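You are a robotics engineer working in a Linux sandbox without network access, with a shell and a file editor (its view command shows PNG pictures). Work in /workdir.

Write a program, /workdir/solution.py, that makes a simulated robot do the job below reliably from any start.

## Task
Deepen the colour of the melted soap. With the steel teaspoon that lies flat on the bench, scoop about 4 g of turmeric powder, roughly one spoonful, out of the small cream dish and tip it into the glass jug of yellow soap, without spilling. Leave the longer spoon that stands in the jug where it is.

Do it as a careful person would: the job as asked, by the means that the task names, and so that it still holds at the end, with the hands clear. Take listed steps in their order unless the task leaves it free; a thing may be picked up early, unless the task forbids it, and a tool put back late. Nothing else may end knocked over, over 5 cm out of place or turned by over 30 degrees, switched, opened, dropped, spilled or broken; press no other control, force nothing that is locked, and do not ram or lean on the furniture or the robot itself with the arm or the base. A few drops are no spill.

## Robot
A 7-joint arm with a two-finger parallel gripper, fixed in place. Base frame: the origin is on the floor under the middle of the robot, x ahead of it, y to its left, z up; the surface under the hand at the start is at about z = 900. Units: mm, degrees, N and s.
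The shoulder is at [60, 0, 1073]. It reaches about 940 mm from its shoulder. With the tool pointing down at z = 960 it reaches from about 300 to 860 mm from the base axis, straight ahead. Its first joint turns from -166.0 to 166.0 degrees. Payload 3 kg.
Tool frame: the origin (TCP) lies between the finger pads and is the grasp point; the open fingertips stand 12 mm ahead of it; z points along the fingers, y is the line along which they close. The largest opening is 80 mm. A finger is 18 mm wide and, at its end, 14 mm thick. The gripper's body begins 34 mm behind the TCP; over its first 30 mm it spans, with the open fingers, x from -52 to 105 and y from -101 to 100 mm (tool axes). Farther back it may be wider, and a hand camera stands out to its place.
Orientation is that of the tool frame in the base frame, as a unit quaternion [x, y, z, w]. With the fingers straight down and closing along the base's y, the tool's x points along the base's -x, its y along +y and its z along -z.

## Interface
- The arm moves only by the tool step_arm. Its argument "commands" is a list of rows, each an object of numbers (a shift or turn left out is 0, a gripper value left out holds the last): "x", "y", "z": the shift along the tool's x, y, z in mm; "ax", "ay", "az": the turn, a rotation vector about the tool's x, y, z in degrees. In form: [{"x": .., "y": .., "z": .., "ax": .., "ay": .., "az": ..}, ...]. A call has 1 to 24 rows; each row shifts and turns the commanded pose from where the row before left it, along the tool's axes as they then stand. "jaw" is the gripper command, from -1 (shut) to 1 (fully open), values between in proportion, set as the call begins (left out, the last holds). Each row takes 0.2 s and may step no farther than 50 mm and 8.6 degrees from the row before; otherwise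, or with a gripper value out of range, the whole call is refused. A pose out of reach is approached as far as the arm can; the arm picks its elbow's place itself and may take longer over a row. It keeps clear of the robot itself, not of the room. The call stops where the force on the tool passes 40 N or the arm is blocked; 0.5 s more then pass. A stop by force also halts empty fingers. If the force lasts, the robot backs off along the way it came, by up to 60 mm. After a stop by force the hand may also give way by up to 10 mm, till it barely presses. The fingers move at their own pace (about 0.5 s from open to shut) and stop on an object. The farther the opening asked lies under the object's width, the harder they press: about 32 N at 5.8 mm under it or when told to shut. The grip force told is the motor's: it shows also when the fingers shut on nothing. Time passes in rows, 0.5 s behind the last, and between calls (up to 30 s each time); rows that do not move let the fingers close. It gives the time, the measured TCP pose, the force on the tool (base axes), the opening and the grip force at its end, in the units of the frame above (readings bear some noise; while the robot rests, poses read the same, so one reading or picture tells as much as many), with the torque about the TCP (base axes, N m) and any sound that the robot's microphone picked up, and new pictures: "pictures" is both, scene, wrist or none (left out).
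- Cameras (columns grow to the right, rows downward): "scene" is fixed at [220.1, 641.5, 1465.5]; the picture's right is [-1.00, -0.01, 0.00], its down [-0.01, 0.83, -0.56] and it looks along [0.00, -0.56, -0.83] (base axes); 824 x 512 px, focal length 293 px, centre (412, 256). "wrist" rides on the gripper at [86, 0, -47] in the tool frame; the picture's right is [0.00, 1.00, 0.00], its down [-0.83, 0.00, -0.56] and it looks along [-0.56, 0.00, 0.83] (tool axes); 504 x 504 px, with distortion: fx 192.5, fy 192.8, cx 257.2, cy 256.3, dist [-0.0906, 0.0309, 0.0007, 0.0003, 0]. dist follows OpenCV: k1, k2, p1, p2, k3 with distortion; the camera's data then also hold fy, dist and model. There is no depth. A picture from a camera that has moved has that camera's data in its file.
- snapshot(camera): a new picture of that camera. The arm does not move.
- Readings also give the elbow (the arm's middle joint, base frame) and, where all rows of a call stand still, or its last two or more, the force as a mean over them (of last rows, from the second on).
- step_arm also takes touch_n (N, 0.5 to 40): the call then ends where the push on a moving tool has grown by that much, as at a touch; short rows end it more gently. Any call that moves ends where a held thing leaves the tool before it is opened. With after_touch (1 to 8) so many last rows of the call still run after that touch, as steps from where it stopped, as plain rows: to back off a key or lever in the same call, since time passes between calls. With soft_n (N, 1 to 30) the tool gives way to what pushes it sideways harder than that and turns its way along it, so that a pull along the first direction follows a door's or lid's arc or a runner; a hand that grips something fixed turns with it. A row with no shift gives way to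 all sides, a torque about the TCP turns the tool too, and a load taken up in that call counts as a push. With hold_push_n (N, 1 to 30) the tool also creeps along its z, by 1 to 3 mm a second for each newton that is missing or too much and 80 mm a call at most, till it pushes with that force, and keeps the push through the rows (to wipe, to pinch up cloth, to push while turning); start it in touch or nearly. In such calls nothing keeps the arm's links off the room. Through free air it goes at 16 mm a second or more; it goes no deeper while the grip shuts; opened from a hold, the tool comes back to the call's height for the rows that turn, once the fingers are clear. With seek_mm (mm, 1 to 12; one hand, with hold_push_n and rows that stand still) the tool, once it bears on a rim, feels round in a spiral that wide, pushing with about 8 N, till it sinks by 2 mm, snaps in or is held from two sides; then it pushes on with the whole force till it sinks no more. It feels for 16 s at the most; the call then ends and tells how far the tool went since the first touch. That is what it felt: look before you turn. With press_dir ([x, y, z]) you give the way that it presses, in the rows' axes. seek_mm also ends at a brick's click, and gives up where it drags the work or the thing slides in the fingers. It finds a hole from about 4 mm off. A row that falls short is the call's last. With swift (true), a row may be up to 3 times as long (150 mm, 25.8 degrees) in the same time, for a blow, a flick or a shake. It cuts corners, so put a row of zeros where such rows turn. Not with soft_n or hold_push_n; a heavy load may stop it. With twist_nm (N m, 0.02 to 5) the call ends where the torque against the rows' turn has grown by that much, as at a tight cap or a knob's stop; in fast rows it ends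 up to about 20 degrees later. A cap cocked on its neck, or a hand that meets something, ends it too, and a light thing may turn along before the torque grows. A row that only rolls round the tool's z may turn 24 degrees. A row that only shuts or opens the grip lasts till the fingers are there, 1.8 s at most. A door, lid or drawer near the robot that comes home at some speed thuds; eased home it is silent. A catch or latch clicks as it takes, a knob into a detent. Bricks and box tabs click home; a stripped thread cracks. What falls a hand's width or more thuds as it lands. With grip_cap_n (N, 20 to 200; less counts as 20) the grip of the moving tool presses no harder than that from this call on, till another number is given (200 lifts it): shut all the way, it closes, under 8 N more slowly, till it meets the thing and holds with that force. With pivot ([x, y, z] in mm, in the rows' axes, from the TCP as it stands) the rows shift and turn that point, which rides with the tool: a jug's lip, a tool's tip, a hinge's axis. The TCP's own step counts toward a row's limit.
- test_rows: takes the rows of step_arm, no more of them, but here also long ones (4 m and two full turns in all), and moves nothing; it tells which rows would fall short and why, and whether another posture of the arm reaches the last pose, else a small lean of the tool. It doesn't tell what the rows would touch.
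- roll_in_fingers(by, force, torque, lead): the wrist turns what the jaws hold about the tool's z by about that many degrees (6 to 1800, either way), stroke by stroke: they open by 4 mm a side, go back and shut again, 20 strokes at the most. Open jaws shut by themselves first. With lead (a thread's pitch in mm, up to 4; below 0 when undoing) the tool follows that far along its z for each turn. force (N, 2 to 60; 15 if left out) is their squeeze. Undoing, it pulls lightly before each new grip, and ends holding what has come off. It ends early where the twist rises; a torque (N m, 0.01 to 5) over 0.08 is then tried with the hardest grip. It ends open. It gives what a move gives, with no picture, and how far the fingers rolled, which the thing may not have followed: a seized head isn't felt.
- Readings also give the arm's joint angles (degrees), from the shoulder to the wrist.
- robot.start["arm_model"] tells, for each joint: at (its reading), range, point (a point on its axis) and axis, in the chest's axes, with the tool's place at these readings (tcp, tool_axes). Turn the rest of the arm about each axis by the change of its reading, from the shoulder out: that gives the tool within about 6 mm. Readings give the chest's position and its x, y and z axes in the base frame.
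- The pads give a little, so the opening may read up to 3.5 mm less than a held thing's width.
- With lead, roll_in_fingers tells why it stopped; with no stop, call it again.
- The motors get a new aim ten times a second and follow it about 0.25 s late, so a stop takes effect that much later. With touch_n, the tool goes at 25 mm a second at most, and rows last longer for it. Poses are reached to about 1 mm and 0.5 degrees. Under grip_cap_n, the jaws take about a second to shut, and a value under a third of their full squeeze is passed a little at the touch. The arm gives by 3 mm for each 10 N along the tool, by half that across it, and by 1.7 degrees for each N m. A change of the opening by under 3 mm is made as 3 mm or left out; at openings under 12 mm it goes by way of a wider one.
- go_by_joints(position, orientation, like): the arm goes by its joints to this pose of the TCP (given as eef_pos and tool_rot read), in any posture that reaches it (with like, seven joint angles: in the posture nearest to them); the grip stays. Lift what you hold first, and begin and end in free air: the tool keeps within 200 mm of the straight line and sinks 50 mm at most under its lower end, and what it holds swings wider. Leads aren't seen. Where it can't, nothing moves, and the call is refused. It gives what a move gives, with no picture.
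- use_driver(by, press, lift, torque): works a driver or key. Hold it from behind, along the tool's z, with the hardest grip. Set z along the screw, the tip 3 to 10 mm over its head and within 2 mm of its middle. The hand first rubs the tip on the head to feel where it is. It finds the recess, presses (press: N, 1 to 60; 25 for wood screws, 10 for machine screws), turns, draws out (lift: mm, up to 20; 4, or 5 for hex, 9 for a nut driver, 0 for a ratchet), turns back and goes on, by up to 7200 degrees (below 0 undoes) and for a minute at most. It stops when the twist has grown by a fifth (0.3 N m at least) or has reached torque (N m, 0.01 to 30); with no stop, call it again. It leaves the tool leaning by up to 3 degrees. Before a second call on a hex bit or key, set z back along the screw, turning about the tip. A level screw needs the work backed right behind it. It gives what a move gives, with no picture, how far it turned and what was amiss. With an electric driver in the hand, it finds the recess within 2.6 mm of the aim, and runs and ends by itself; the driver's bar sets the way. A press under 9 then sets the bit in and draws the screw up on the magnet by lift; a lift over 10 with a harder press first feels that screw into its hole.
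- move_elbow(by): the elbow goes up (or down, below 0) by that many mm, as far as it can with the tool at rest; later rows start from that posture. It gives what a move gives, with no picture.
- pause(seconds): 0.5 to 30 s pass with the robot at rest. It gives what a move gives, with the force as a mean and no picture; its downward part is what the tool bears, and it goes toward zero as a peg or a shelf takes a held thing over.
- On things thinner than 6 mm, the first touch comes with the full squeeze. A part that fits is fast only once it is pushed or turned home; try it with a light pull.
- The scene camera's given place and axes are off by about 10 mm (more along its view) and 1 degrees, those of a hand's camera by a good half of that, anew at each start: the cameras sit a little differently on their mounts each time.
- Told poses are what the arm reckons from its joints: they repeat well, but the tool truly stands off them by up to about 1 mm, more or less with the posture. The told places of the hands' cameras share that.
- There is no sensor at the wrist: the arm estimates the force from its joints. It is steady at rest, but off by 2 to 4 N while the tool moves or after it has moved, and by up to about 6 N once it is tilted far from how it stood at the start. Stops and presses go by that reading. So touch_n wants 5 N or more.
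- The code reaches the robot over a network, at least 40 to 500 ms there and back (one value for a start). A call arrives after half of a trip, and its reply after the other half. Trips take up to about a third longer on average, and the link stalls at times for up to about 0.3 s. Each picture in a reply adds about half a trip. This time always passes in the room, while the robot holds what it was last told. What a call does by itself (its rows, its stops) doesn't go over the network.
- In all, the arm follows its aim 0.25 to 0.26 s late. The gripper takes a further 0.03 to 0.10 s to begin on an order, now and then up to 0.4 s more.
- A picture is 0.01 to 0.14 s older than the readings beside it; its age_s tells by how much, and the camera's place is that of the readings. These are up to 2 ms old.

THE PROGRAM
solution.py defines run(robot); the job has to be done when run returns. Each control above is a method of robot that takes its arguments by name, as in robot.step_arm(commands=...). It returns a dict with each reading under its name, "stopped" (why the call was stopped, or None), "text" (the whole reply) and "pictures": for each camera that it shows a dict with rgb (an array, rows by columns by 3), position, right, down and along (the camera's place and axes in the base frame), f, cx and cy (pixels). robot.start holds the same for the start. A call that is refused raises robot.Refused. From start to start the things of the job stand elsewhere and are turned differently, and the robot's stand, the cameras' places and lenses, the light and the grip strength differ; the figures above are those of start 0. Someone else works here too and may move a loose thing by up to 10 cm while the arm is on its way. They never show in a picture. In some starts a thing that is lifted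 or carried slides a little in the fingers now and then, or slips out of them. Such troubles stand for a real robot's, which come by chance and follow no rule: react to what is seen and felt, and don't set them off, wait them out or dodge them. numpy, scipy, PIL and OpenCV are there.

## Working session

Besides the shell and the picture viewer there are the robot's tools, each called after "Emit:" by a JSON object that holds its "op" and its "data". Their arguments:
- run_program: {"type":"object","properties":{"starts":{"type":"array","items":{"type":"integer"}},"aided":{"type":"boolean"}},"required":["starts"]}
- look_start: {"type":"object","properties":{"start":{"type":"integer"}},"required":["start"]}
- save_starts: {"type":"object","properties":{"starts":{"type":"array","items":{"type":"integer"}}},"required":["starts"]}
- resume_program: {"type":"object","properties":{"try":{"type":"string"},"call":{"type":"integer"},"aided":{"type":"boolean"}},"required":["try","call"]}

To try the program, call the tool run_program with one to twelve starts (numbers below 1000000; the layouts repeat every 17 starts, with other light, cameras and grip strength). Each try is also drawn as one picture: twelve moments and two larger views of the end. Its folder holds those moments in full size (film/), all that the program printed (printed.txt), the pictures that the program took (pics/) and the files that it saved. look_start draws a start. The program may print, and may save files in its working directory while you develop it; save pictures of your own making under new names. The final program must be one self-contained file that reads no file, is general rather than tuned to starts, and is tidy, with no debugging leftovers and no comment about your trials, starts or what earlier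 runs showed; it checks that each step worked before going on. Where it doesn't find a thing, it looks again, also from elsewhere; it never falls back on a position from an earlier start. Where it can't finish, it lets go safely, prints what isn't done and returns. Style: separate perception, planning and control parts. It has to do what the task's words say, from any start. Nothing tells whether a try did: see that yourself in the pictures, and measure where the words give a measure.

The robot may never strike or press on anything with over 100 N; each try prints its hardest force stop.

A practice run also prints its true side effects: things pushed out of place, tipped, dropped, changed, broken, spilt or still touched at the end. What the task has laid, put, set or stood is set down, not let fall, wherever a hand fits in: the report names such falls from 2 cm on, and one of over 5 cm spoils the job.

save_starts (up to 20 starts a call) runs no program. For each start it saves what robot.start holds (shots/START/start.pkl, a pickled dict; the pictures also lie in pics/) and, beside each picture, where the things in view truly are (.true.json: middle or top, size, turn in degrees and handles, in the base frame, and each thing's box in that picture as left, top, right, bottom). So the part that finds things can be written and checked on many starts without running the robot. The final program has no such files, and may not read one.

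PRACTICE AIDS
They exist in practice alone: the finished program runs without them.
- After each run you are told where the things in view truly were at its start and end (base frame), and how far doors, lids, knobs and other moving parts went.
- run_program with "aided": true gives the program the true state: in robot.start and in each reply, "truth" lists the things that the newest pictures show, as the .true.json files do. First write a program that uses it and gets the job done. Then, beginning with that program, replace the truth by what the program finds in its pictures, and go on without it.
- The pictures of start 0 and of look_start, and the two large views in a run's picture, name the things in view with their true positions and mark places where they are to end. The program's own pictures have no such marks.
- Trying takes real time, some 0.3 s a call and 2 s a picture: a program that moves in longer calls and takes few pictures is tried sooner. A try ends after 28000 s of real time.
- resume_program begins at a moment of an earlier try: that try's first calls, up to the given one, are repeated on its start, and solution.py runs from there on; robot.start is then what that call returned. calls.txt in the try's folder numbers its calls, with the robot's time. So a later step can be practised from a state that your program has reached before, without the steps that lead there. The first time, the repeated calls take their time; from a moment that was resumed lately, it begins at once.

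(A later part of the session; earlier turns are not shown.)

```bash
cd /workdir && ls && cat parts/f_plan* && cat parts/h_job*
```

```text
base.py
cams.py
cfg.py
clear.py
dbg.py
dev.py
dv.py
e1.py
e2.py
e3.py
e4.py
e5.py
e6.py
e7.py
e8.py
e9.py
exp_scoop.py
g.py
g2.py
harness.py
lay.py
loads.pkl
m1.py
mk.sh
mont.py
parts
parts_bak3
parts_bak4
pics
plan.py
pp.py
rep.py
runs
sh2.py
shots
shots.py
slips.py
solution.py
start0
summ.py
t1.py
t10.py
t11.py
t12.py
t13.py
t14.py
t15.py
t16.py
t17.py
t18.py
t19.py
t2.py
t20.py
t21.py
t22.py
t23.py
t24.py
t25.py
t26.py
t27.py
t28.py
t29.py
t3.py
t30.py
t31.py
t32.py
t33.py
t34.py
t35.py
t36.py
t4.py
t5.py
t6.py
t7.py
t8.py
t9.py
tile.py
v
weights.txt

# ---------------------------------------------------------------- planning

GRIP_AT = -22.0
GRIP_LEANS = (12.0, -8.0, 30.0)
GRIP_OPENING = 24.0
FINGERTIP_GAP = 1.3
LOW_HEIGHT = 45.0
SAFE_HEIGHT = 170.0
# Degrees by which a carried spoon may droop in the fingers and still pass over things.
SAG = 12.0
EASY_TWISTS = (75.0, 375.0)
BOWS = (0, -50, 50, -100, 100, -150, 150, -200)

# Ways of the spoon's tip: mm ahead of the vessel's aim point, mm over the bench, degrees of dip.
DISH_HOVER = (15, 75, 0)
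DISH_ENTRY = [(-8, 58, 38), (-18, 38, 55)]
STROKE = [(-18, 38, 55), (-14, 23, 54), (-7, 13.2, 48), (2, 10.7, 40), (13, 11.2, 29), (23, 15.2, 19),
          (28, 22, 11), (28, 32, 3), (25, 45, -5)]
LOAD_CHECK = (22, 60, -6)
TIP_BACK = [LOAD_CHECK, (5, 55, 25), (-8, 44, 55), (-12, 44, 82)]
JUG_HOVER = (15, 156, -6)
POUR = [JUG_HOVER, (5, 128, 18), (-5, 108, 42), (-12, 108, 62), (-15, 114, 78), (-15, 120, 88)]
POUR_OFFSET = 27.0
# Way of the TCP that turns a spoon held by its end: it swings under the hand, then its tip
# drags on the bench and pivots it in the fingers till it lies face up.
END_GRIP, END_LEAN = (-57.0, 0.0, 16.0), 35.0
TURN_OVER = [(-57, 90, -END_LEAN), (-70, 130, 10), (-80, 138, 45), (-82, 133, 65), (-80, 123, 65),
             (-45, 112, 56), (-10, 90, 45), (25, 58, 29), (45, 32, 16), (57, 16, 6)]
# With a full spoon: mm and degrees a row.
GENTLE_PACES = (28, 5)


def box_points(x, y, z, spacing=16.0):
    """Points on the faces of a box."""
    axes = [np.linspace(low, high, int(np.ceil((high - low) / spacing)) + 1) for low, high in (x, y, z)]
    points = np.stack(np.meshgrid(*axes), -1).reshape(-1, 3)
    return points[((points == points.min(0)) | (points == points.max(0))).any(1)]


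def fingertip_points(opening):
    return box_points((-9, 9), (-opening / 2 - 14, opening / 2 + 14), (0, 12))


def hand_points(opening):
    """Surface of the fingers, the body, the camera and the wrist, in the tool frame."""
    return np.vstack([fingertip_points(opening),
                      box_points((-11, 11), (-opening / 2 - 26, opening / 2 + 26), (-34, -18)),
                      box_points((-45, 35), (-101, 101), (-100, -34), 22),
                      box_points((35, 105), (-30, 30), (-90, -34), 20),
                      box_points((-60, 60), (-60, 60), (-300, -100), 40)])


def body_with_spoon(hold):
    return np.vstack([hand_points(8), transform(hold, Teaspoon.outline()[::8] * [1, 1, 0])])


class Scene:
    """What is known of the bench, and how near a motion comes to it."""

    def __init__(self, dish, jug, stirrer, heights):
        self.dish, self.jug, self.stirrer, self.heights = dish, jug, stirrer, heights

    def posts(self, with_dish=True):
        """(centre, radius, height) of the jug, the long spoon in it and the dish."""
        return [(self.jug, JUG.outer_radius + 6, JUG.height + 2),
                (self.jug + 78 * direction(self.stirrer), 22, JUG.height + 23),
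                (self.dish, DISH.outer_radius, DISH.height)][:2 + with_dish]

    def clearance(self, hands, body, with_dish=True):
        """Least distance of the body's points from the posts."""
        points = np.vstack([transform(hand, body) for hand in hands])
        return min(np.maximum(norm(points[:, :2] - centre, axis=1) - radius, points[:, 2] - BENCH_Z - height).min()
                   for centre, radius, height in self.posts(with_dish))

    def intrusion(self, hands, body, ignore):
        """Mean depth of the body's points in space that was not seen to be free, at its worst pose."""
        points = np.array([transform(hand, body) for hand in hands])
        return np.maximum(BENCH_Z + self.heights.tops_at(points, *ignore) - points[..., 2], 0).mean(1).max()

    def skimming(self, hands, body):
        """The poses of a swing, brought as low as its lower end wherever the body then passes over everything."""
        points = np.array([transform(hand, body) for hand in hands])
        tops = self.heights.tops_at(points, self.dish, 70)
        for centre, radius, height in self.posts():
            tops = np.maximum(tops, (height + 10) * (norm(points[..., :2] - centre, axis=-1) < radius + 15))
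        places = np.array([hand[:3, 3] for hand in hands])
        heights = places[:, 2] - BENCH_Z
        needed = np.clip(heights + (BENCH_Z + tops + 5 - points[..., 2]).max(1), LOW_HEIGHT, SAFE_HEIGHT)
        needed = ndimage.uniform_filter1d(ndimage.maximum_filter1d(needed, 5), 3)
        for end in (0, -1):
            slope = heights[end] - norm(places[:, :2] - places[end, :2], axis=1)
            needed = np.maximum(needed, np.maximum(slope, heights.min()))
        return [raised(hand, lift) for hand, lift in zip(hands, needed - heights)]

    def carrying_risk(self, hands, hold):
        """Grows with the length of a carry, its height and its nearness to the bench's edge and to things."""
        places = np.array([(hand @ hold)[:3, 3] for hand in hands])
        risks = 30 + places[:, 2] - BENCH_Z + 2 * np.maximum(80 - self.heights.room_at(places), 0)
        return norm(np.diff(places, axis=0), axis=1) @ risks[1:] / 100 + 10 * strain(hands)


def twist_of(hand):
    """Turn of the hand against the arm, within the range that the wrist can do."""
    return (hand_heading(hand) - azimuth(hand[:3, 3]) - 45) % 360 + 45


def strain(hands):
    """How far the poses push the arm towards the ends of its reach."""
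    stretch = max(norm(transform(hand, (0, 0, -210)) - SHOULDER) for hand in hands)
    tuck = min(norm((transform(hand, (0, 0, -210)) - SHOULDER)[:2]) for hand in hands)
    return max(stretch - 740, 0) + max(300 - tuck, 0)


def swing(start, goal, twists, bow=0.0):
    """Poses round the shoulder from start to goal, bowed outwards, while the wrist turns between the twists."""
    ends = []
    for hand, twist in zip((start, goal), twists):
        offset = hand[:3, 3] - SHOULDER
        ends.append(np.array([azimuth(hand[:3, 3]), norm(offset[:2]), offset[2], twist]))
    tilts = [pose(rotation=turn(-hand_heading(hand)) @ hand[:3, :3]) for hand in (start, goal)]
    poses = []
    for share in np.linspace(0, 1, 21):
        angle, radius, height, twist = ends[0] + share * (ends[1] - ends[0])
        position = SHOULDER + np.append((radius + bow * np.sin(np.pi * share)) * direction(angle), height)
        poses.append(pose(position, turn(angle + twist)) @ blend(*tilts, share))
    return poses


def crossings(start, goal, twists, scene, hold):
    """Swings from over the start to over the goal: low and over bare bench with the spoon, else above everything."""
    if hold is None:
        ends = [raised(hand, max(BENCH_Z + SAFE_HEIGHT - hand[2, 3], 0)) for hand in (start, goal)]
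        return [swing(*ends, twists, bow) for bow in BOWS]
    sagging = body_with_spoon(drooped(hold, SAG))
    swings = [scene.skimming(swing(start, goal, twists, bow), sagging) for bow in BOWS]
    return sorted(swings, key=lambda hands: scene.carrying_risk([start] + hands + [goal], hold))


def routes(start, start_twist, goal, scene, hold):
    """Ways up, across and down, the best first.

    Near the ends of the wrist's range the arm cannot rise far, so the hand
    does that part of its turn on the way up or down, where there is room for it.
    """
    body = hand_points(GRIP_OPENING) if hold is None else body_with_spoon(hold)
    for goal_twist in twist_of(goal) + np.array([0, 360, -360]):
        twists = (start_twist, goal_twist)
        if 10 < goal_twist < 440:
            for chosen in dict.fromkeys([tuple(np.clip(twists, *EASY_TWISTS)), twists]):
                for across in crossings(start, goal, chosen, scene, hold):
                    legs = [blend(*leg, share) for leg in ((start, across[0]), (across[-1], goal))
                            for share in (0.25, 0.5, 0.75)]
                    if chosen == twists or scene is None or scene.clearance(legs, body) > 5:
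                        yield across + [goal]


def survey_pose(angle, radius, twist, height=300.0):
    return pose(on_bench(SHOULDER[:2] + radius * direction(angle), height), hand_turn(angle + twist, 15))


def grasp_pose(lying, lean=GRIP_LEANS[0]):
    """Fingers astride the handle with their tips just clear of the bench, the camera over the bowl."""
    if lying.face_down:
        return Lying(*lying[:3]).pose @ pose(END_GRIP, hand_turn(0, END_LEAN))
    hand = pose((GRIP_AT - 7 * np.sin(np.radians(lean)), 0, 0), hand_turn(0, lean))
    gap = -2.0 if lying.in_dish else FINGERTIP_GAP
    return lying.level.pose @ raised(hand, gap - transform(hand, fingertip_points(0))[:, 2].min())


def slide_of(hold):
    """Shift along the handle, droop and roll of the spoon against the way it is gripped."""
    change = inv(grasp_pose(Lying()) @ hold) @ Lying().pose
    _, dip, roll = Rotation.from_matrix(change[:3, :3]).as_euler("ZYX", degrees=True)
    return -np.array([change[0, 3], dip, roll])


def drooped(hold, angle):
    return slid(hold, np.array([0, 0, 0, 0, angle, 0]))


def hold_is_usable(hold):
    """Whether the spoon sits near enough to the way it was gripped for the hand to clear the vessels."""
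    return np.abs(slide_of(hold)).max() < 12


def press_pose(lying):
    """Shut fingertips on the flat end of the handle."""
    return lying.level.pose @ pose((-57, 0, 12), hand_turn(0))


def stroke_way(deeper):
    return [(ahead, height - deeper * (height < 20), dip) for ahead, height, dip in STROKE]


def smooth_way(way, count):
    way = np.array(way, float)
    run = np.append(0, np.cumsum(norm(np.diff(way, axis=0) * [1, 1, 0.7], axis=1)))
    return PchipInterpolator(run, way)(np.linspace(0, run[-1], count + 1))[1:]


@dataclass
class SpoonWork:
    """Hand poses that lead the held spoon's tip along a way at an aim point."""
    aim: np.ndarray
    heading: float
    hold: np.ndarray

    def at(self, ahead, height, dip):
        tip = pose(on_bench(self.aim + ahead * direction(self.heading), height), turn(self.heading, dip))
        return tip @ pose(-Teaspoon.TIP) @ inv(self.hold)

    def along(self, way):
        return [self.at(*station) for station in way]


def clear_way(way, hold, vessel):
    """A way of the tip, raised wherever the hand would not clear the vessel's rim."""
    hands = SpoonWork(np.zeros(2), 0.0, hold).along(way)
    lows = [transform(hand, hand_points(8))[:, 2].min() - BENCH_Z for hand in hands]
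    return [(ahead, height + max(vessel.height + 11 - low, 0), dip) for (ahead, height, dip), low in zip(way, lows)]


def rank_works(scene, aims, hold, way, ignore, extra_cost):
    """Ways to work at one of the aim points that keep the hand off the jug, the best first."""
    body, ranked = hand_points(8), []
    for aim, twist in product(aims, range(75, 376, 10)):
        work = SpoonWork(aim, azimuth(aim) + twist, hold)
        hands = work.along(way)
        gap = scene.clearance(hands, body, with_dish=False)
        cost = extra_cost(work, gap) + 0.3 * strain(hands) + 0.05 * abs(twist - 275)
        if gap > 5 and np.isfinite(cost):
            ranked.append((cost + 3 * scene.intrusion(hands, body, ignore), work))
    return [work for _, work in sorted(ranked, key=lambda entry: entry[0])]


def scoop_options(scene, hold):
    return rank_works(scene, [scene.dish], hold, [DISH_HOVER] + STROKE[::2], (scene.dish, 1.7 * DISH.outer_radius),
                      lambda work, gap: max(35 - gap, 0))


def pour_aim(scene):
    return scene.jug - POUR_OFFSET * direction(scene.stirrer)


def pour_options(scene, hold):
    """Headings for tipping, by preference across the long spoon's direction."""
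    return rank_works(scene, [pour_aim(scene)], hold, clear_way(POUR, hold, JUG), (scene.jug, 1.7 * JUG.outer_radius),
                      lambda work, gap: 10 * max(direction(work.heading) @ direction(scene.stirrer), 0))


def shifts_around(radii):
    return [np.zeros(2)] + [radius * direction(angle) for radius in radii for angle in range(10, 360, 45)]


def turn_over_options(scene, lying):
    """Stretches of bare bench to turn the spoon over on, such that it can be taken again afterwards."""
    def cost(work, gap):
        track = work.aim + np.linspace(-115, 75, 12)[:, None] * direction(work.heading)
        if (scene.heights.room_at(track).min() < 25 or scene.clearance(work.along(TURN_OVER), hand_points(8)) < 15
                or twist_of(grasp_pose(Lying(*work.aim, work.heading + 180))) % 360 < EASY_TWISTS[0]):
            return np.inf
        return 0.02 * norm(work.aim - lying.xy)

    tip_at_tcp = inv(pose(Teaspoon.TIP, hand_turn(0)))
    return rank_works(scene, lying.xy + shifts_around((50, 100, 160)), tip_at_tcp, TURN_OVER, (lying.xy, 0), cost)


def lay_down_poses(place, hold):
    """Hand poses over and at a place; the hand stands as it did to grip, so the bench levels a drooping spoon."""
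    rest = place.pose @ inv(drooped(hold, -slide_of(hold)[1]))
    lowest = transform(rest, fingertip_points(GRIP_OPENING))[:, 2].min()
    rest = raised(rest, max(BENCH_Z + FINGERTIP_GAP - lowest, 0.3))
    return raised(rest, BENCH_Z + 30 - transform(rest, body_with_spoon(hold))[:, 2].min()), rest


def free_places(scene, home, hold, for_good):
    """Places for the spoon near its home that leave room for the hand, the nearest and easiest first.

    A place that is not for good only serves to take the spoon anew, so there it may be turned further.
    """
    def cost(place):
        grasp = grasp_pose(place)
        awkward = abs(twist_of(grasp) - np.clip(twist_of(grasp), 65, 370))
        stretch = strain([grasp]) if place.x != home.x else 0
        return norm(np.subtract(place, home)) + awkward * (2 if for_good else 5) + 3 * stretch

    body = np.vstack([body_with_spoon(hold), hand_points(GRIP_OPENING)])
    turns = (0, -15, 15) if for_good else (0, -15, 15, -45, 45)
    places = [Lying(*home.xy + shift, home.heading + angle)
              for shift, angle in product(shifts_around((15, 30, 42, 70, 100)), turns)]
    for place in sorted(places, key=cost):
        bare = place == home or scene.heights.room_at(transform(place.pose, Teaspoon.outline()[::8])).min() > 9
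        if bare and scene.clearance(lay_down_poses(place, hold), body) > 1:
            yield place


def bare_spot(scene, near):
    """Shift that brings a point over roomy bare bench, by preference a short one towards the robot."""
    shifts = np.array(shifts_around((80, 160, 240)))
    room = np.minimum(scene.heights.room_at(near + shifts), 90)
< truncated lines 382-397 >
... self.lying = self.home = self.place = self.hold = None
        self.touched = self.loaded = self.poured = self.returned = False
        self.strokes, self.deeper = 0, 0.0
        self.views, self.remarks = [], []

    # Getting about

    def reach(self, poses, *paces, **options):
        """Move through the poses; False if the arm fell short of them."""
        arrived = self.arm.follow(poses, *paces, **options)
        if self.arm.reading["stopped"]:
            raise GiveUp("the arm met something on its way")
        self.arm.settle()
        return arrived

    def move(self, poses, *paces):
        if not self.reach(poses, *paces):
            raise GiveUp("the arm fell short")

    def travel(self, goal, then=(), paces=(), stay_up=False):
        """Go to the goal, or over it, by the best route from which the arm can also go on through then."""
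        for _ in range(3):
            options = routes(self.arm.aim, self.arm.twist, goal, self.scene, self.hold if self.arm.holding else None)
            poses = next((poses for poses in options
                          if self.arm.can_follow(poses[:-1:4] + [goal, *then, poses[-2]])), None)
            if poses is None:
                break
            if self.reach(poses[:-1] if stay_up else poses, *paces):
                return True
        return False

    # Looking round

    def look_from(self, station):
        """The view from a station, as a list that is empty if the arm cannot get there."""
        return [self.arm.look()] if self.travel(survey_pose(*station)) else []

    def survey(self):
        """Calibrate the hand camera and find the teaspoon, the dish and the jug, with more views if need be."""
        views = self.views = [view for station in self.STATIONS for view in self.look_from(station)]
        for station in self.FURTHER_STATIONS + [None]:
            self.arm.mount.calibrate(views)
            found = {"teaspoon": self.locate_spoon(views),
                     DISH.name: find_vessel(views, DISH), JUG.name: find_vessel(views, JUG)}
            missing = [name for name, place in found.items() if place is None]
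            if not missing and (self.arm.mount.agreement > 0.6 or station is None):
                break
            if station is None:
                raise GiveUp("I could not find the " + " or the ".join(missing))
            views += self.look_from(station)
        self.lying, dish, jug = found.values()
        self.scene = Scene(dish, jug, find_stirrer(views, jug), HeightMap(views))

    def search(self, name, find):
        """Look for a thing from higher up, then from the stations, the nearest first."""
        self.arm.rise(SAFE_HEIGHT + 50)
        place = find([self.arm.look()])
        here = azimuth(self.arm.hand[:3, 3])
        for station in sorted(self.STATIONS + self.FURTHER_STATIONS, key=lambda station: abs(station[0] - here)):
            if place is None:
                place = find(self.look_from(station))
        if place is None:
            raise GiveUp(f"I could not find the {name} again")
        return place

    # Taking the teaspoon

    def locate_spoon(self, views):
        return find_spoon(views) or (find_spoon(views, self.scene.dish) if self.touched else None)

    def hover_over_spoon(self, leans):
        """Come high over the handle; returns the first of the leans at which the hand can grip it."""
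        for lean in leans:
            grasp = grasp_pose(self.lying, lean)
            if (self.scene.clearance([grasp], hand_points(GRIP_OPENING)) > 1
                    and self.travel(raised(grasp, 30), [grasp], stay_up=True)):
                return lean
        raise GiveUp("the hand cannot get at the teaspoon")

    def spoon_lies_there(self, view, leeway):
        """Find the spoon anew; True if it is within so many mm and degrees of where it was thought to be."""
        expected, seen = self.lying, self.locate_spoon([view])
        self.lying = seen or self.search("teaspoon", self.locate_spoon)
        return bool(seen) and seen.is_near(expected, leeway, leeway)

    def approach_spoon(self, leans):
        """Bring the open fingers just over the handle, looking twice on the way; returns the grasp."""
        for _ in range(6):
            lean = self.hover_over_spoon(leans)
            far = self.arm.look()
            if not self.spoon_lies_there(far, 25):
                continue
            self.reach([raised(grasp_pose(self.lying, lean), 30)], 30, touch_n=15)
            near = self.arm.look()
            if self.spoon_lies_there(near, 18 if self.lying.in_dish else 6):
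                self.arm.mount.calibrate(self.views + [far, near], first_scale=2)
                self.lying, _ = refine_spoon([far, near], self.lying)
                return grasp_pose(self.lying, lean)
        raise GiveUp("the teaspoon does not stay in its place")

    def level_spoon(self):
        """A light touch on the handle's flat end makes a spoon that lies rocked over lie level."""
        press = press_pose(self.lying)
        if self.reach([raised(press, 30)], 20):
            self.arm.set_opening(0)
            self.reach([raised(press, 10)], 10)
            self.arm.lower_to(press, 1.5)
            self.reach([raised(self.arm.aim, 5)], 1.5)
            self.arm.rise(LOW_HEIGHT)
            self.arm.release()

    def pick_up(self):
        """Grip the handle and lift it; after two misses at one lean of the hand, the next lean comes first."""
        self.returned = False
        self.arm.release()
        self.arm.untwist()
        for misses in range(6):
            for presses in range(3):
                grasp = self.approach_spoon(np.roll(GRIP_LEANS, -(misses // 2)))
                if not self.touched:
                    self.home = self.place = Lying(*self.lying[:3])
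                if presses == 2 or not self.LEVEL_ROLL < abs(self.lying.roll) < 90:
                    break
                self.level_spoon()
            if self.arm.lower_to(grasp) and self.arm.grip():
                self.hold, self.touched, self.loaded = inv(grasp) @ self.lying.level.pose, True, self.lying.in_dish
                self.reach([raised(grasp, 35)], 12)
                return
            self.arm.release()
        raise GiveUp("I could not pick up the teaspoon")

    def turn_over(self):
        """Lay a spoon that was found face down on its back again."""
        work = self.go_to_work(turn_over_options(self.scene, self.lying), TURN_OVER[0], TURN_OVER[1:])
        self.move(work.along(TURN_OVER[1:4]), 20, 6)
        self.reach(work.along(TURN_OVER[4:]), 8, 4)
        self.arm.release()
        self.arm.rise(120)

    # Scooping and tipping

    def go_to_work(self, options, hover, way, paces=()):
        """Hover at the best of the options along whose way the arm can go."""
        for work in options:
            if self.travel(work.at(*hover), work.along(way), paces):
                return work
        raise GiveUp("the arm cannot work there")

    def sight(self, vessel, view):
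        """Centre of a vessel under the hand, if need be from higher up and aside, or by a search."""
        def find(views):
            return find_vessel(views, vessel, self.hold)

        centre = find([view])
        if centre is None:
            hover = self.arm.aim.copy()
            above = raised(hover, 70)
            self.reach([above, above @ pose((0, 50, 0))], 20)
            centre = find([self.arm.look()])
            if centre is None:
                return self.search(vessel.name, find)
            if norm(centre - transform(hover @ self.hold, Teaspoon.BOWL)[:2]) < 45:
                self.reach([above, hover], 20)
        return centre

    def check_hold(self, view):
        """Measure how the empty spoon sits in the fingers; True if the view shows that clearly."""
        hold, confirmed = measure_hold(view, self.hold)
        if confirmed > 0.7:
            self.hold = hold
        return confirmed > 0.7

    def hover_over_dish(self):
        """Come over the dish and measure where it stands; returns the heading for the stroke."""
        for _ in range(5):
            if not hold_is_usable(self.hold):
                raise BadHold
            work = self.go_to_work(scoop_options(self.scene, self.hold), DISH_HOVER, STROKE[::2])
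            view = self.arm.look()
            measured = self.check_hold(view)
            centre = self.sight(DISH, view)
            # Powder that has been dug into shows the centre only roughly.
            if not self.strokes or norm(centre - self.scene.dish) > 10:
                self.scene.dish = centre
            if norm(centre - work.aim) < 10 and distance(self.arm.hand, view.hand) < 5:
                if not measured or not hold_is_usable(self.hold):
                    raise BadHold
                return work.heading
        raise GiveUp("the dish does not stay in its place")

    def stroke(self, heading):
        """Draw the spoon through the powder; returns the work and the share of the bowl that is covered."""
        self.move(SpoonWork(self.scene.dish, heading, self.hold).along(DISH_ENTRY), 15)
        self.hold = follow_slide(self.arm.look(), self.hold)
        work = SpoonWork(self.scene.dish, heading, self.hold)
        if distance(self.arm.aim, work.at(*STROKE[0])) > 2:
            self.move([work.at(*STROKE[0])], 10)
        self.strokes, self.loaded = self.strokes + 1, True
        if not self.arm.step(work.along(smooth_way(stroke_way(self.deeper), 24))):
            self.move([raised(self.arm.aim, 35)], 5)
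        self.move([work.at(*LOAD_CHECK)], 8)
        return work, powder_share(self.arm.look(), self.hold)

    def scoop(self):
        """Take a spoonful; too small or too large a load goes back, and the next stroke goes deeper or less deep."""
        while self.strokes < 8:
            work, share = self.stroke(self.hover_over_dish())
            least, most = self.FULL_SHARES + np.array([-0.03, 0.02]) * max(self.strokes - 3, 0)
            if least < share < most:
                return
            self.deeper = np.clip(self.deeper + (0.8 if share <= least else -1.2), -2.4, 2.4)
            self.tip_out(work, TIP_BACK, DISH)
            if self.strokes % 4 == 0:
                raise BadHold
        raise GiveUp("I could not get a spoonful out of the dish")

    def put_load_back(self):
        work = self.go_to_work(scoop_options(self.scene, self.hold), LOAD_CHECK, TIP_BACK, GENTLE_PACES)
        self.tip_out(work, TIP_BACK, DISH)

    def tip_out(self, work, way, vessel):
        """Tip the spoon along a way, shake it gently and level it well clear; returns the share still covered."""
        way = clear_way(way, work.hold, vessel)
        self.reach(work.along(smooth_way(way, 20)), 12, 5)
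        self.loaded = False
        steepest = self.arm.aim.copy()
        self.arm.step([raised(steepest, 6), steepest, raised(steepest, 6), steepest, steepest])
        self.reach(work.along([(ahead, max(height, 100), dip) for ahead, height, dip in way[-2::-1]]), 20)
        view = self.arm.look()
        self.check_hold(view)
        return powder_share(view, self.hold)

    def hover_over_jug(self):
        """Come over the jug and measure where it stands; returns the heading for the tipping."""
        for _ in range(5):
            work = self.go_to_work(pour_options(self.scene, self.hold), JUG_HOVER, POUR[1:], GENTLE_PACES)
            view = self.arm.look()
            self.scene.jug = self.sight(JUG, view)
            if norm(pour_aim(self.scene) - work.aim) < 12 and distance(self.arm.hand, view.hand) < 5:
                return work.heading
        raise GiveUp("the jug does not stay in its place")

    def pour(self):
        self.move([raised(self.arm.aim, JUG_HOVER[1] - LOAD_CHECK[1])], 20)
        heading = self.hover_over_jug()
        self.poured = True
        for _ in range(3):
            if self.tip_out(SpoonWork(pour_aim(self.scene), heading, self.hold), POUR, JUG) < self.EMPTY_SHARE:
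                return
        self.remarks.append("a little turmeric clings to the teaspoon")

    # Putting the teaspoon back

    def lay_down(self, for_good=True):
        """Set the spoon down at the first place from which it could also be taken again."""
        for self.place in islice(free_places(self.scene, self.home, self.hold, for_good), 30):
            over, rest = lay_down_poses(self.place, self.hold)
            if self.travel(over, [rest, grasp_pose(self.place)]):
                self.check_hold(self.arm.look())
                if self.arm.lower_to(lay_down_poses(self.place, self.hold)[1], leeway=10, touch=12):
                    self.arm.release()
                    self.arm.rise(120)
                    return
        raise GiveUp("the hand cannot get at the teaspoon's place")

    def let_go(self):
        """Set the spoon down, as it hangs, on bare bench nearby."""
        self.arm.rise(SAFE_HEIGHT)
        shift = bare_spot(self.scene, (self.arm.aim @ self.hold)[:2, 3])
        self.arm.follow([pose((*shift, 0)) @ self.arm.aim], 20)
        self.arm.lower_to(raised(self.arm.aim, BENCH_Z + 15 - self.arm.aim[2, 3]))
        self.arm.release()

    def spoon_is_home(self):
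        self.lying = self.search("teaspoon", self.locate_spoon)
        return self.lying.is_near(self.place, 8, 10) or self.lying.is_near(self.home, 30, 20)

    # The whole job

    def use_spoon(self):
        """Pick the spoon up, do what is still to do with it and lay it down."""
        self.pick_up()
        if self.lying.face_down:
            self.turn_over()
            return
        if self.loaded:
            self.put_load_back()
        if not self.poured:
            with suppress(BadHold):
                self.scoop()
                self.pour()
        self.lay_down(for_good=self.poured)

    def carry_out(self):
        self.survey()
        for _ in range(16):
            try:
                self.use_spoon()
            except Dropped:
                self.place = self.home
            self.returned = self.spoon_is_home()
            if self.loaded and not self.lying.in_dish:
                self.remarks.append("the teaspoon slipped while it was full, so turmeric may be spilt")
            self.loaded = False
            if self.returned and self.poured:
                return
        raise GiveUp("the teaspoon does not stay in the fingers")

    def withdraw(self):
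        """Leave things safe: turmeric back in the dish, the spoon on the bench, the hand clear."""
        failures = (GiveUp, Dropped, self.arm.robot.Refused)
        with suppress(*failures):
            if self.arm.holding and self.loaded:
                self.put_load_back()
        with suppress(*failures):
            if self.arm.holding:
                self.lay_down()
        with suppress(*failures):
            if self.arm.holding:
                self.let_go()
        with suppress(*failures):
            self.arm.rise(SAFE_HEIGHT + 50)
```

```bash
cd /workdir && cat parts/a_head* parts/g_arm* parts/i_run* && cat dbg.py && cat e8.py
```

```text
"""Scoop a spoonful of turmeric from the small dish into the jug of soap.

Units are mm and degrees, poses are 4 x 4 matrices in the robot's base frame.
"""
from contextlib import suppress
from dataclasses import dataclass
from itertools import islice, product
from typing import NamedTuple

import cv2
import numpy as np
from numpy.linalg import inv, norm
from scipy import ndimage
from scipy.interpolate import PchipInterpolator
from scipy.optimize import least_squares
from scipy.spatial.transform import Rotation

BENCH_Z = 900.0
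SHOULDER = np.array([60.0, 0.0, 1073.0])


class GiveUp(Exception):
    """The job cannot be carried on."""


class Dropped(Exception):
    """The teaspoon is no longer between the fingers."""


class BadHold(Exception):
    """The teaspoon has slid too far in the fingers to work with."""


# ---------------------------------------------------------------- geometry

def pose(position=(0, 0, 0), rotation=np.eye(3)):
    matrix = np.eye(4)
    matrix[:3, :3], matrix[:3, 3] = rotation, position
    return matrix


def turn(heading=0.0, pitch=0.0, roll=0.0):
    """Rotation of a frame whose x points along heading and dips by pitch."""
    return Rotation.from_euler("ZYX", [heading, pitch, roll], degrees=True).as_matrix()


def hand_turn(heading, lean=0.0, roll=0.0):
    """Fingers down, camera towards heading, the hand leaning back from it."""
    return turn(heading, 0, roll) @ turn(0, -lean, 180)


def raised(matrix, height):
    return pose((0, 0, height)) @ matrix


def transform(matrix, points):
    return np.asarray(points) @ matrix[:3, :3].T + matrix[:3, 3]


def rotation_vector(rotation):
    return Rotation.from_matrix(rotation).as_rotvec(degrees=True)


def angle_between(a, b):
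    return norm(rotation_vector(a[:3, :3].T @ b[:3, :3]))


def distance(a, b):
    return norm(a[:3, 3] - b[:3, 3])


def wrap(angle):
    return (angle + 180.0) % 360.0 - 180.0


def direction(heading):
    return np.array([np.cos(np.radians(heading)), np.sin(np.radians(heading))])


def bearing(vector):
    return np.degrees(np.arctan2(vector[1], vector[0]))


def azimuth(point):
    """Direction in which a point lies as seen from the shoulder."""
    return bearing(np.asarray(point)[:2] - SHOULDER[:2])


def hand_heading(hand):
    """Where the camera side of the hand points, read off its y axis so that it holds at any lean."""
    return bearing(hand[:3, 1]) + 90


def blend(a, b, share):
    swing = Rotation.from_rotvec(share * rotation_vector(a[:3, :3].T @ b[:3, :3]), degrees=True)
    return pose(a[:3, 3] + share * (b[:3, 3] - a[:3, 3]), a[:3, :3] @ swing.as_matrix())


def on_bench(xy, height=0.0):
    return np.array([xy[0], xy[1], BENCH_Z + height])


# ----------------------------------------------------------------- control

class Arm:
    """Moves the hand along poses in the base frame and checks that it got there."""
    MOST_ROWS = 24
    HELD_OPENING = (4.0, 10.0)

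    def __init__(self, robot):
        self.robot, self.reading = robot, robot.start
        self.aim = self.hand
        self.mount = CameraMount()
        self.holding = False

    @property
    def hand(self):
        return pose(self.reading["eef_pos"], Rotation.from_quat(self.reading["tool_rot"]).as_matrix())

    @property
    def opening(self):
        return self.reading["opening"]

    @property
    def twist(self):
        """The hand's turn against the arm, on the side of the wrist's range where it now is."""
        by_joint = 180 - self.reading["joint angles"][6]
        return by_joint + wrap(twist_of(self.aim) - by_joint)

    def look(self):
        return View(self.robot.snapshot(camera="wrist")["pictures"]["wrist"], self.hand, self.mount)

    def _commands(self, poses):
        steps = [inv(a) @ b for a, b in zip([self.aim] + poses, poses)]
        return [dict(zip(("x", "y", "z", "ax", "ay", "az"), map(float, (*step[:3, 3], *rotation_vector(step[:3, :3])))))
                for step in steps]

    def can_follow(self, poses):
        return "fall short" not in self.robot.test_rows(commands=self._commands(poses))["text"]

    def step(self, poses, **options):
        """One row for each pose; True if the hand came to the last of them unhindered."""
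        self.reading = self.robot.step_arm(commands=self._commands(poses), **options)
        arrived = (not self.reading["stopped"] and distance(self.hand, poses[-1]) < 4
                   and angle_between(self.hand, poses[-1]) < 3)
        self.aim = poses[-1].copy() if arrived else self.hand
        if self.holding and self.opening < 1:
            self.holding = False
            raise Dropped
        return arrived

    def follow(self, poses, pace=45.0, turn_pace=8.0, **options):
        """Through the poses at so many mm and degrees a row, starting and ending gently."""
        poses = [self.aim] + list(poses)
        run = np.cumsum([0] + [max(distance(a, b) / pace, angle_between(a, b) / turn_pace, 1e-6)
                               for a, b in zip(poses, poses[1:])])
        calls = int(np.ceil(run[-1] / (self.MOST_ROWS - 2)))
        count = int(np.ceil(run[-1] / calls)) + 2
        speeds = np.minimum(np.minimum(np.arange(1, count + 1), np.arange(count, 0, -1)), 3)
        for call in range(calls):
            marks = (call + np.cumsum(speeds) / speeds.sum()) / calls * run[-1]
            legs = np.minimum(np.searchsorted(run, marks, "right"), len(run) - 1) - 1
            rows = [blend(poses[leg], poses[leg + 1], (mark - run[leg]) / (run[leg + 1] - run[leg]))
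                    for leg, mark in zip(legs, marks)]
            if not self.step(rows, **options):
                return False
        return True

    def settle(self):
        """Count the hand's steady lag behind its aim into the next move."""
        self.aim[:3, 3] += 0.6 * (self.hand[:3, 3] - self.aim[:3, 3])

    def set_opening(self, opening):
        self.step([self.aim], jaw=opening / 40 - 1)

    def grip(self):
        """Shut the fingers; True if they hold the handle by its edges."""
        self.set_opening(0)
        self.holding = self.HELD_OPENING[0] < self.opening < self.HELD_OPENING[1]
        return self.holding

    def release(self):
        self.holding = False
        self.set_opening(GRIP_OPENING)

    def rise(self, height, pace=25.0):
        """Straight up till the TCP is that high over the bench."""
        lift = BENCH_Z + height - self.aim[2, 3]
        return lift < 1 or self.follow([raised(self.aim, lift)], pace)

    def untwist(self):
        """High over the bench, undo a turn of the upper arm that has built up, since it shortens the reach."""
        joints = list(self.reading["joint angles"])
        if abs(joints[2]) > 75 and self.rise(SAFE_HEIGHT + 80):
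            joints[0], joints[2] = joints[0] + joints[2], 0.0
            with suppress(self.robot.Refused):
                self.reading = self.robot.go_by_joints(position=self.reading["eef_pos"],
                                                       orientation=self.reading["tool_rot"], like=joints)
                self.aim = self.hand

    def lower_to(self, goal, pace=5.0, leeway=3.0, touch=8.0):
        """Slowly to the goal, stopping at a touch; True if the hand is there or all but there."""
        if self.follow([goal], pace, touch_n=touch):
            return True
        there = distance(self.hand, goal) < leeway
        self.follow([raised(self.aim, 1.0)], pace)
        return there


def run(robot):
    job = Job(robot)
    for _ in range(2):
        try:
            job.carry_out()
            break
        except (GiveUp, robot.Refused) as reason:
            print(f"Stopped: {reason}.")
        finally:
            job.withdraw()
    if not job.poured:
        print("Not done: no turmeric has gone into the jug.")
    if job.home is not None and not job.returned:
        print("Not done: the teaspoon may not be back in its place.")
    for remark in job.remarks:
        print(f"Note: {remark}.")


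import pickle, builtins, traceback, time
np.set_printoptions(precision=1, suppress=True, linewidth=220)
_log = open('log.txt', 'w')
def L(*a): builtins.print(*a, file=_log, flush=True)
_n = [0]; _truth = {}
def _look(self):
    r = self.robot.snapshot(camera='wrist')
    import inspect
    tag = [f.function for f in inspect.stack()[1:4] if f.function[0] != '_'][0].replace('_', '')
    pickle.dump((self.reading, r), open(f'snap{_n[0]:02d}_{tag}.pkl', 'wb'))
    T = {t['name']: t for t in r.get('truth', [])}; _truth.update(T)
    L(f'  look {_n[0]} {tag}', *[(n[:5], T[n]['centre'], T[n]['yaw'], T[n]['tilt']) for n in ('teaspoon', 'small dish') if n in T]); _n[0] += 1
    return View(r['pictures']['wrist'], self.hand, self.mount)
Arm.look = _look
def _inhand(self):
    t = [t for t in self.reading.get('truth', []) if t['name'] == 'teaspoon']
    return f"in {transform(inv(self.hand), t[0]['centre'])}" if t and self.holding else ''
_step = Arm.step
def _stepd(self, poses, **o):
    try: return _step(self, poses, **o)
    finally:
        r = self.reading; bad = r['stopped'] or distance(self.hand, poses[-1]) > 4
        L(f"   {'SHORT' if bad else 'step'} t{r['t']} n{len(poses)}", poses[-1][:3, 3], 'err', self.hand[:3, 3] - poses[-1][:3, 3], 'o', r['opening'], 'F', r['force'], _inhand(self), r['stopped'] or '', r['text'][-200:].replace('\n', ' ') if bad else '')
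Arm.step = _stepd
def _wrap(owner, name, show):
    f = getattr(owner, name) if owner else globals()[name]
    def _g(*a, **k):
        try: r = f(*a, **k)
        except Exception as e: L(name, 'RAISED', repr(e)); raise
        L(name, show(r, *a)); return r
    setattr(owner, name, _g) if owner else globals().__setitem__(name, _g)
def _hs(h):
    D = inv(Lying().pose) @ grasp_pose(Lying()) @ h
    return f"tip {transform(D, Teaspoon.TIP) - Teaspoon.TIP} ypr {Rotation.from_matrix(D[:3, :3]).as_euler('ZYX', degrees=True)}"
_wrap(Job, 'survey', lambda r, s: f'spoon {np.array(s.lying[:4])} dish {s.scene.dish} jug {s.scene.jug} stir {s.scene.stirrer} mount {np.r_[s.arm.mount.offset[:3], np.degrees(s.arm.mount.offset[3:])]} {s.arm.mount.agreement:.2f}')
_wrap(Job, 'approach_spoon', lambda r, s, *a: f'{r is not None} {np.array(s.lying[:4])} mount {np.r_[s.arm.mount.offset[:3], np.degrees(s.arm.mount.offset[3:])]}')
for _m in ('level_spoon', 'turn_over', 'put_load_back', 'pick_up', 'scoop', 'pour', 'lay_down', 'spoon_is_home', 'search', 'sight'): _wrap(Job, _m, lambda r, s, *a: f'{np.array(r) if isinstance(r, tuple) else r}')
_wrap(Job, 'go_to_work', lambda r, s, o, *a: f'twist {(r.heading - azimuth(r.aim)):.0f} of {[round(w.heading - azimuth(w.aim)) for w in o[:6]]}')
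_wrap(None, 'measure_hold', lambda r, *a: f'{_hs(r[0])} q{r[1]:.2f}')
_wrap(None, 'follow_slide', lambda r, v, h: 'same' if r is h else _hs(r))
_wrap(None, 'powder_share', lambda r, *a: f'{r:.2f}')
_wrap(Arm, 'grip', lambda r, s: f'{r} {s.opening}')
def _can(self, poses):
    t = self.robot.test_rows(commands=self._commands(poses))["text"]
    if "fall short" in t: L('   NOGO', f'{len(poses)} twist {self.twist:.0f}->{twist_of(poses[-1]):.0f}', t[:400].replace('\n', ' '))
    return "fall short" not in t
Arm.can_follow = _can

import json
from PIL import Image
def _setup(job, d, names, home):
    views = []
    for n in names:
        pic = json.load(open(f'/workdir/runs/{d}/pics/{n}_wrist.json')); pic['rgb'] = np.array(Image.open(f'/workdir/runs/{d}/pics/{n}_wrist.png').convert('RGB'))
        views.append(View(pic, np.eye(4), job.arm.mount))
    job.views = views; job.arm.mount.calibrate(views)
    jug = find_vessel(views, JUG)
    job.scene = Scene(find_vessel(views, DISH), jug, find_stirrer(views, jug), HeightMap(views))
    job.home = job.place = home; job.touched = job.poured = job.arm.holding = True
    job.hold = inv(grasp_pose(Lying())) @ Lying().pose
def run(robot):
    job = Job(robot)
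    _setup(job, '036_start1017', ['003', '007', '010', '014'], Lying(52, 692, -78))
    L(robot.start['text'])
    job.check_hold(job.arm.look())
    n = [0]
    can = Arm.can_follow
    def few(self, poses):
        n[0] += 1
        if n[0] > 60: raise GiveUp('enough')
        return can(self, poses)
    Arm.can_follow = few
    try: job.lay_down()
    except GiveUp as e: print(e)
```

```bash
cd /workdir && tail -8 parts/f_plan* && head -20 parts/h_job* && sed -n 95,130p runs/040_start1021/calls.txt | cut -c1-260; ls runs/040_start1021/pics
```

```text
            yield place


def bare_spot(scene, near):
    """Shift that brings a point over roomy bare bench, by preference a short one towards the robot."""
    shifts = np.array(shifts_around((80, 160, 240)))
    room = np.minimum(scene.heights.room_at(near + shifts), 90)
    return shifts[np.argmax(room - 0.05 * (norm(shifts, axis=1) + norm(near + shifts - SHOULDER[:2], axis=1)))]

class Job:
    """The steps of the job, each checked before the next."""
    # Places to look from: azimuth, distance from the shoulder, twist, height.
    STATIONS = [(15, 540, 180), (50, 540, 180), (85, 540, 180), (60, 520, 275, 240)]
    FURTHER_STATIONS = [(60, 700, 230, 260), (100, 560, 270), (50, 380, 250), (-20, 540, 180),
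                        (-55, 540, 180), (125, 540, 180)]
    LEVEL_ROLL = 8.0
    # Shares of the bowl that look yellow with about 3.3 g and about 4.8 g on it, and when it is empty.
    FULL_SHARES = (0.75, 0.99)
    EMPTY_SHARE = 0.08

    def __init__(self, robot):
        self.arm = Arm(robot)
        self.scene = self.lying = self.home = self.place = self.hold = None
        self.touched = self.loaded = self.poured = self.returned = False
        self.strokes, self.deeper = 0, 0.0
        self.views, self.remarks = [], []

    # Getting about
95 95.2 s test_rows
96 95.4 s test_rows
97 95.6 s test_rows
98 95.8 s test_rows
99 96.0 s test_rows
100 96.1 s test_rows
101 96.3 s test_rows
102 96.5 s test_rows
103 96.7 s test_rows
104 98.6 s step_arm
105 98.8 s snapshot
106 102.2 s step_arm
107 103.2 s step_arm
108 105.3 s step_arm
109 107.2 s step_arm
110 107.4 s snapshot
111 108.6 s step_arm
112 108.8 s test_rows
113 110.2 s step_arm
114 110.4 s snapshot
115 116.4 s step_arm
116 116.6 s snapshot
117 120.0 s step_arm
118 121.0 s step_arm
119 122.7 s step_arm
120 123.0 s test_rows
121 125.5 s step_arm
122 125.7 s snapshot
123 127.2 s step_arm
124 127.4 s test_rows
125 127.6 s test_rows
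126 127.8 s test_rows
127 128.0 s test_rows
128 128.2 s test_rows
129 128.4 s test_rows
130 128.6 s test_rows
000_scene.json
000_scene.png
000_wrist.json
000_wrist.png
003_wrist.json
003_wrist.png
007_wrist.json
007_wrist.png
010_wrist.json
010_wrist.png
014_wrist.json
014_wrist.png
019_wrist.json
019_wrist.png
022_wrist.json
022_wrist.png
024_wrist.json
024_wrist.png
036_wrist.json
036_wrist.png
039_wrist.json
039_wrist.png
061_wrist.json
061_wrist.png
064_wrist.json
064_wrist.png
086_wrist.json
086_wrist.png
089_wrist.json
089_wrist.png
121_wrist.json
121_wrist.png
127_wrist.json
127_wrist.png
131_wrist.json
131_wrist.png
134_wrist.json
134_wrist.png
141_wrist.json
141_wrist.png
170_wrist.json
170_wrist.png
180_wrist.json
180_wrist.png
183_wrist.json
183_wrist.png
187_wrist.json
187_wrist.png
190_wrist.json
190_wrist.png
195_wrist.json
195_wrist.png
197_wrist.json
197_wrist.png
204_wrist.json
204_wrist.png
233_wrist.json
233_wrist.png
```

```bash
cd /workdir && sed -n 1,45p runs/040_start1034/calls.txt | cut -c1-200; grep -n -v test_rows runs/040_start1021/calls.txt | cut -c1-150
```

```text
1 0.1 s test_rows
2 3.5 s step_arm
3 3.7 s snapshot
4 4.0 s test_rows
5 6.6 s step_arm
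6 6.8 s snapshot
7 7.0 s test_rows
8 9.7 s step_arm
9 9.8 s snapshot
10 10.1 s test_rows
11 12.9 s step_arm
12 13.0 s snapshot
13 16.4 s step_arm
14 16.6 s test_rows
15 19.4 s step_arm
16 19.6 s snapshot
17 25.5 s step_arm
18 25.6 s snapshot
19 29.2 s step_arm
20 30.4 s step_arm
21 32.0 s step_arm
22 32.2 s test_rows
23 35.3 s step_arm
24 35.4 s snapshot
25 38.1 s step_arm
26 38.2 s snapshot
27 43.9 s step_arm
28 45.4 s step_arm
29 45.5 s snapshot
30 50.4 s step_arm
31 52.0 s step_arm
32 55.3 s step_arm
33 55.4 s snapshot
34 55.8 s test_rows
35 58.0 s step_arm
36 58.2 s snapshot
37 60.7 s step_arm
38 60.9 s test_rows
39 61.1 s test_rows
40 61.2 s test_rows
41 61.3 s test_rows
42 61.5 s test_rows
43 61.6 s test_rows
44 61.8 s test_rows
45 61.9 s test_rows
2:2 4.2 s step_arm
3:3 4.4 s snapshot
5:5 7.4 s step_arm
6:6 7.5 s snapshot
8:8 10.5 s step_arm
9:9 10.7 s snapshot
11:11 13.9 s step_arm
12:12 14.2 s snapshot
13:13 17.9 s step_arm
15:15 20.7 s step_arm
16:16 20.9 s snapshot
17:17 26.8 s step_arm
18:18 27.0 s snapshot
19:19 29.6 s step_arm
20:20 29.8 s snapshot
30:30 33.7 s step_arm
31:31 33.9 s snapshot
32:32 39.8 s step_arm
33:33 40.0 s snapshot
34:34 42.5 s step_arm
35:35 43.5 s step_arm
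36:36 45.0 s step_arm
37:37 47.5 s step_arm
38:38 48.8 s step_arm
39:39 50.7 s step_arm
40:40 52.0 s step_arm
41:41 53.1 s step_arm
51:51 56.6 s step_arm
52:52 56.8 s snapshot
53:53 62.7 s step_arm
54:54 62.9 s snapshot
55:55 65.3 s step_arm
56:56 66.4 s step_arm
57:57 68.1 s step_arm
58:58 70.6 s step_arm
59:59 71.9 s step_arm
60:60 73.8 s step_arm
61:61 75.0 s step_arm
62:62 76.1 s step_arm
72:72 79.7 s step_arm
73:73 79.8 s snapshot
74:74 85.8 s step_arm
75:75 86.0 s snapshot
76:76 89.2 s step_arm
77:77 90.3 s step_arm
78:78 92.0 s step_arm
104:104 98.6 s step_arm
105:105 98.8 s snapshot
106:106 102.2 s step_arm
107:107 103.2 s step_arm
108:108 105.3 s step_arm
109:109 107.2 s step_arm
110:110 107.4 s snapshot
111:111 108.6 s step_arm
113:113 110.2 s step_arm
114:114 110.4 s snapshot
115:115 116.4 s step_arm
116:116 116.6 s snapshot
117:117 120.0 s step_arm
118:118 121.0 s step_arm
119:119 122.7 s step_arm
121:121 125.5 s step_arm
122:122 125.7 s snapshot
123:123 127.2 s step_arm
149:149 134.6 s step_arm
150:150 134.7 s snapshot
151:151 137.2 s step_arm
152:152 138.3 s step_arm
153:153 140.4 s step_arm
154:154 142.3 s step_arm
156:156 145.9 s step_arm
157:157 149.4 s step_arm
158:158 149.6 s snapshot
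160:160 152.6 s step_arm
161:161 152.7 s snapshot
163:163 155.7 s step_arm
164:164 155.9 s snapshot
166:166 159.1 s step_arm
167:167 159.3 s snapshot
168:168 162.4 s step_arm
170:170 165.0 s step_arm
171:171 165.2 s snapshot
172:172 171.1 s step_arm
173:173 171.3 s snapshot
174:174 174.7 s step_arm
175:175 175.7 s step_arm
176:176 177.5 s step_arm
178:178 180.0 s step_arm
179:179 180.2 s snapshot
180:180 181.7 s step_arm
206:206 188.8 s step_arm
207:207 189.0 s snapshot
208:208 191.5 s step_arm
209:209 192.6 s step_arm
210:210 194.7 s step_arm
211:211 196.5 s step_arm
```

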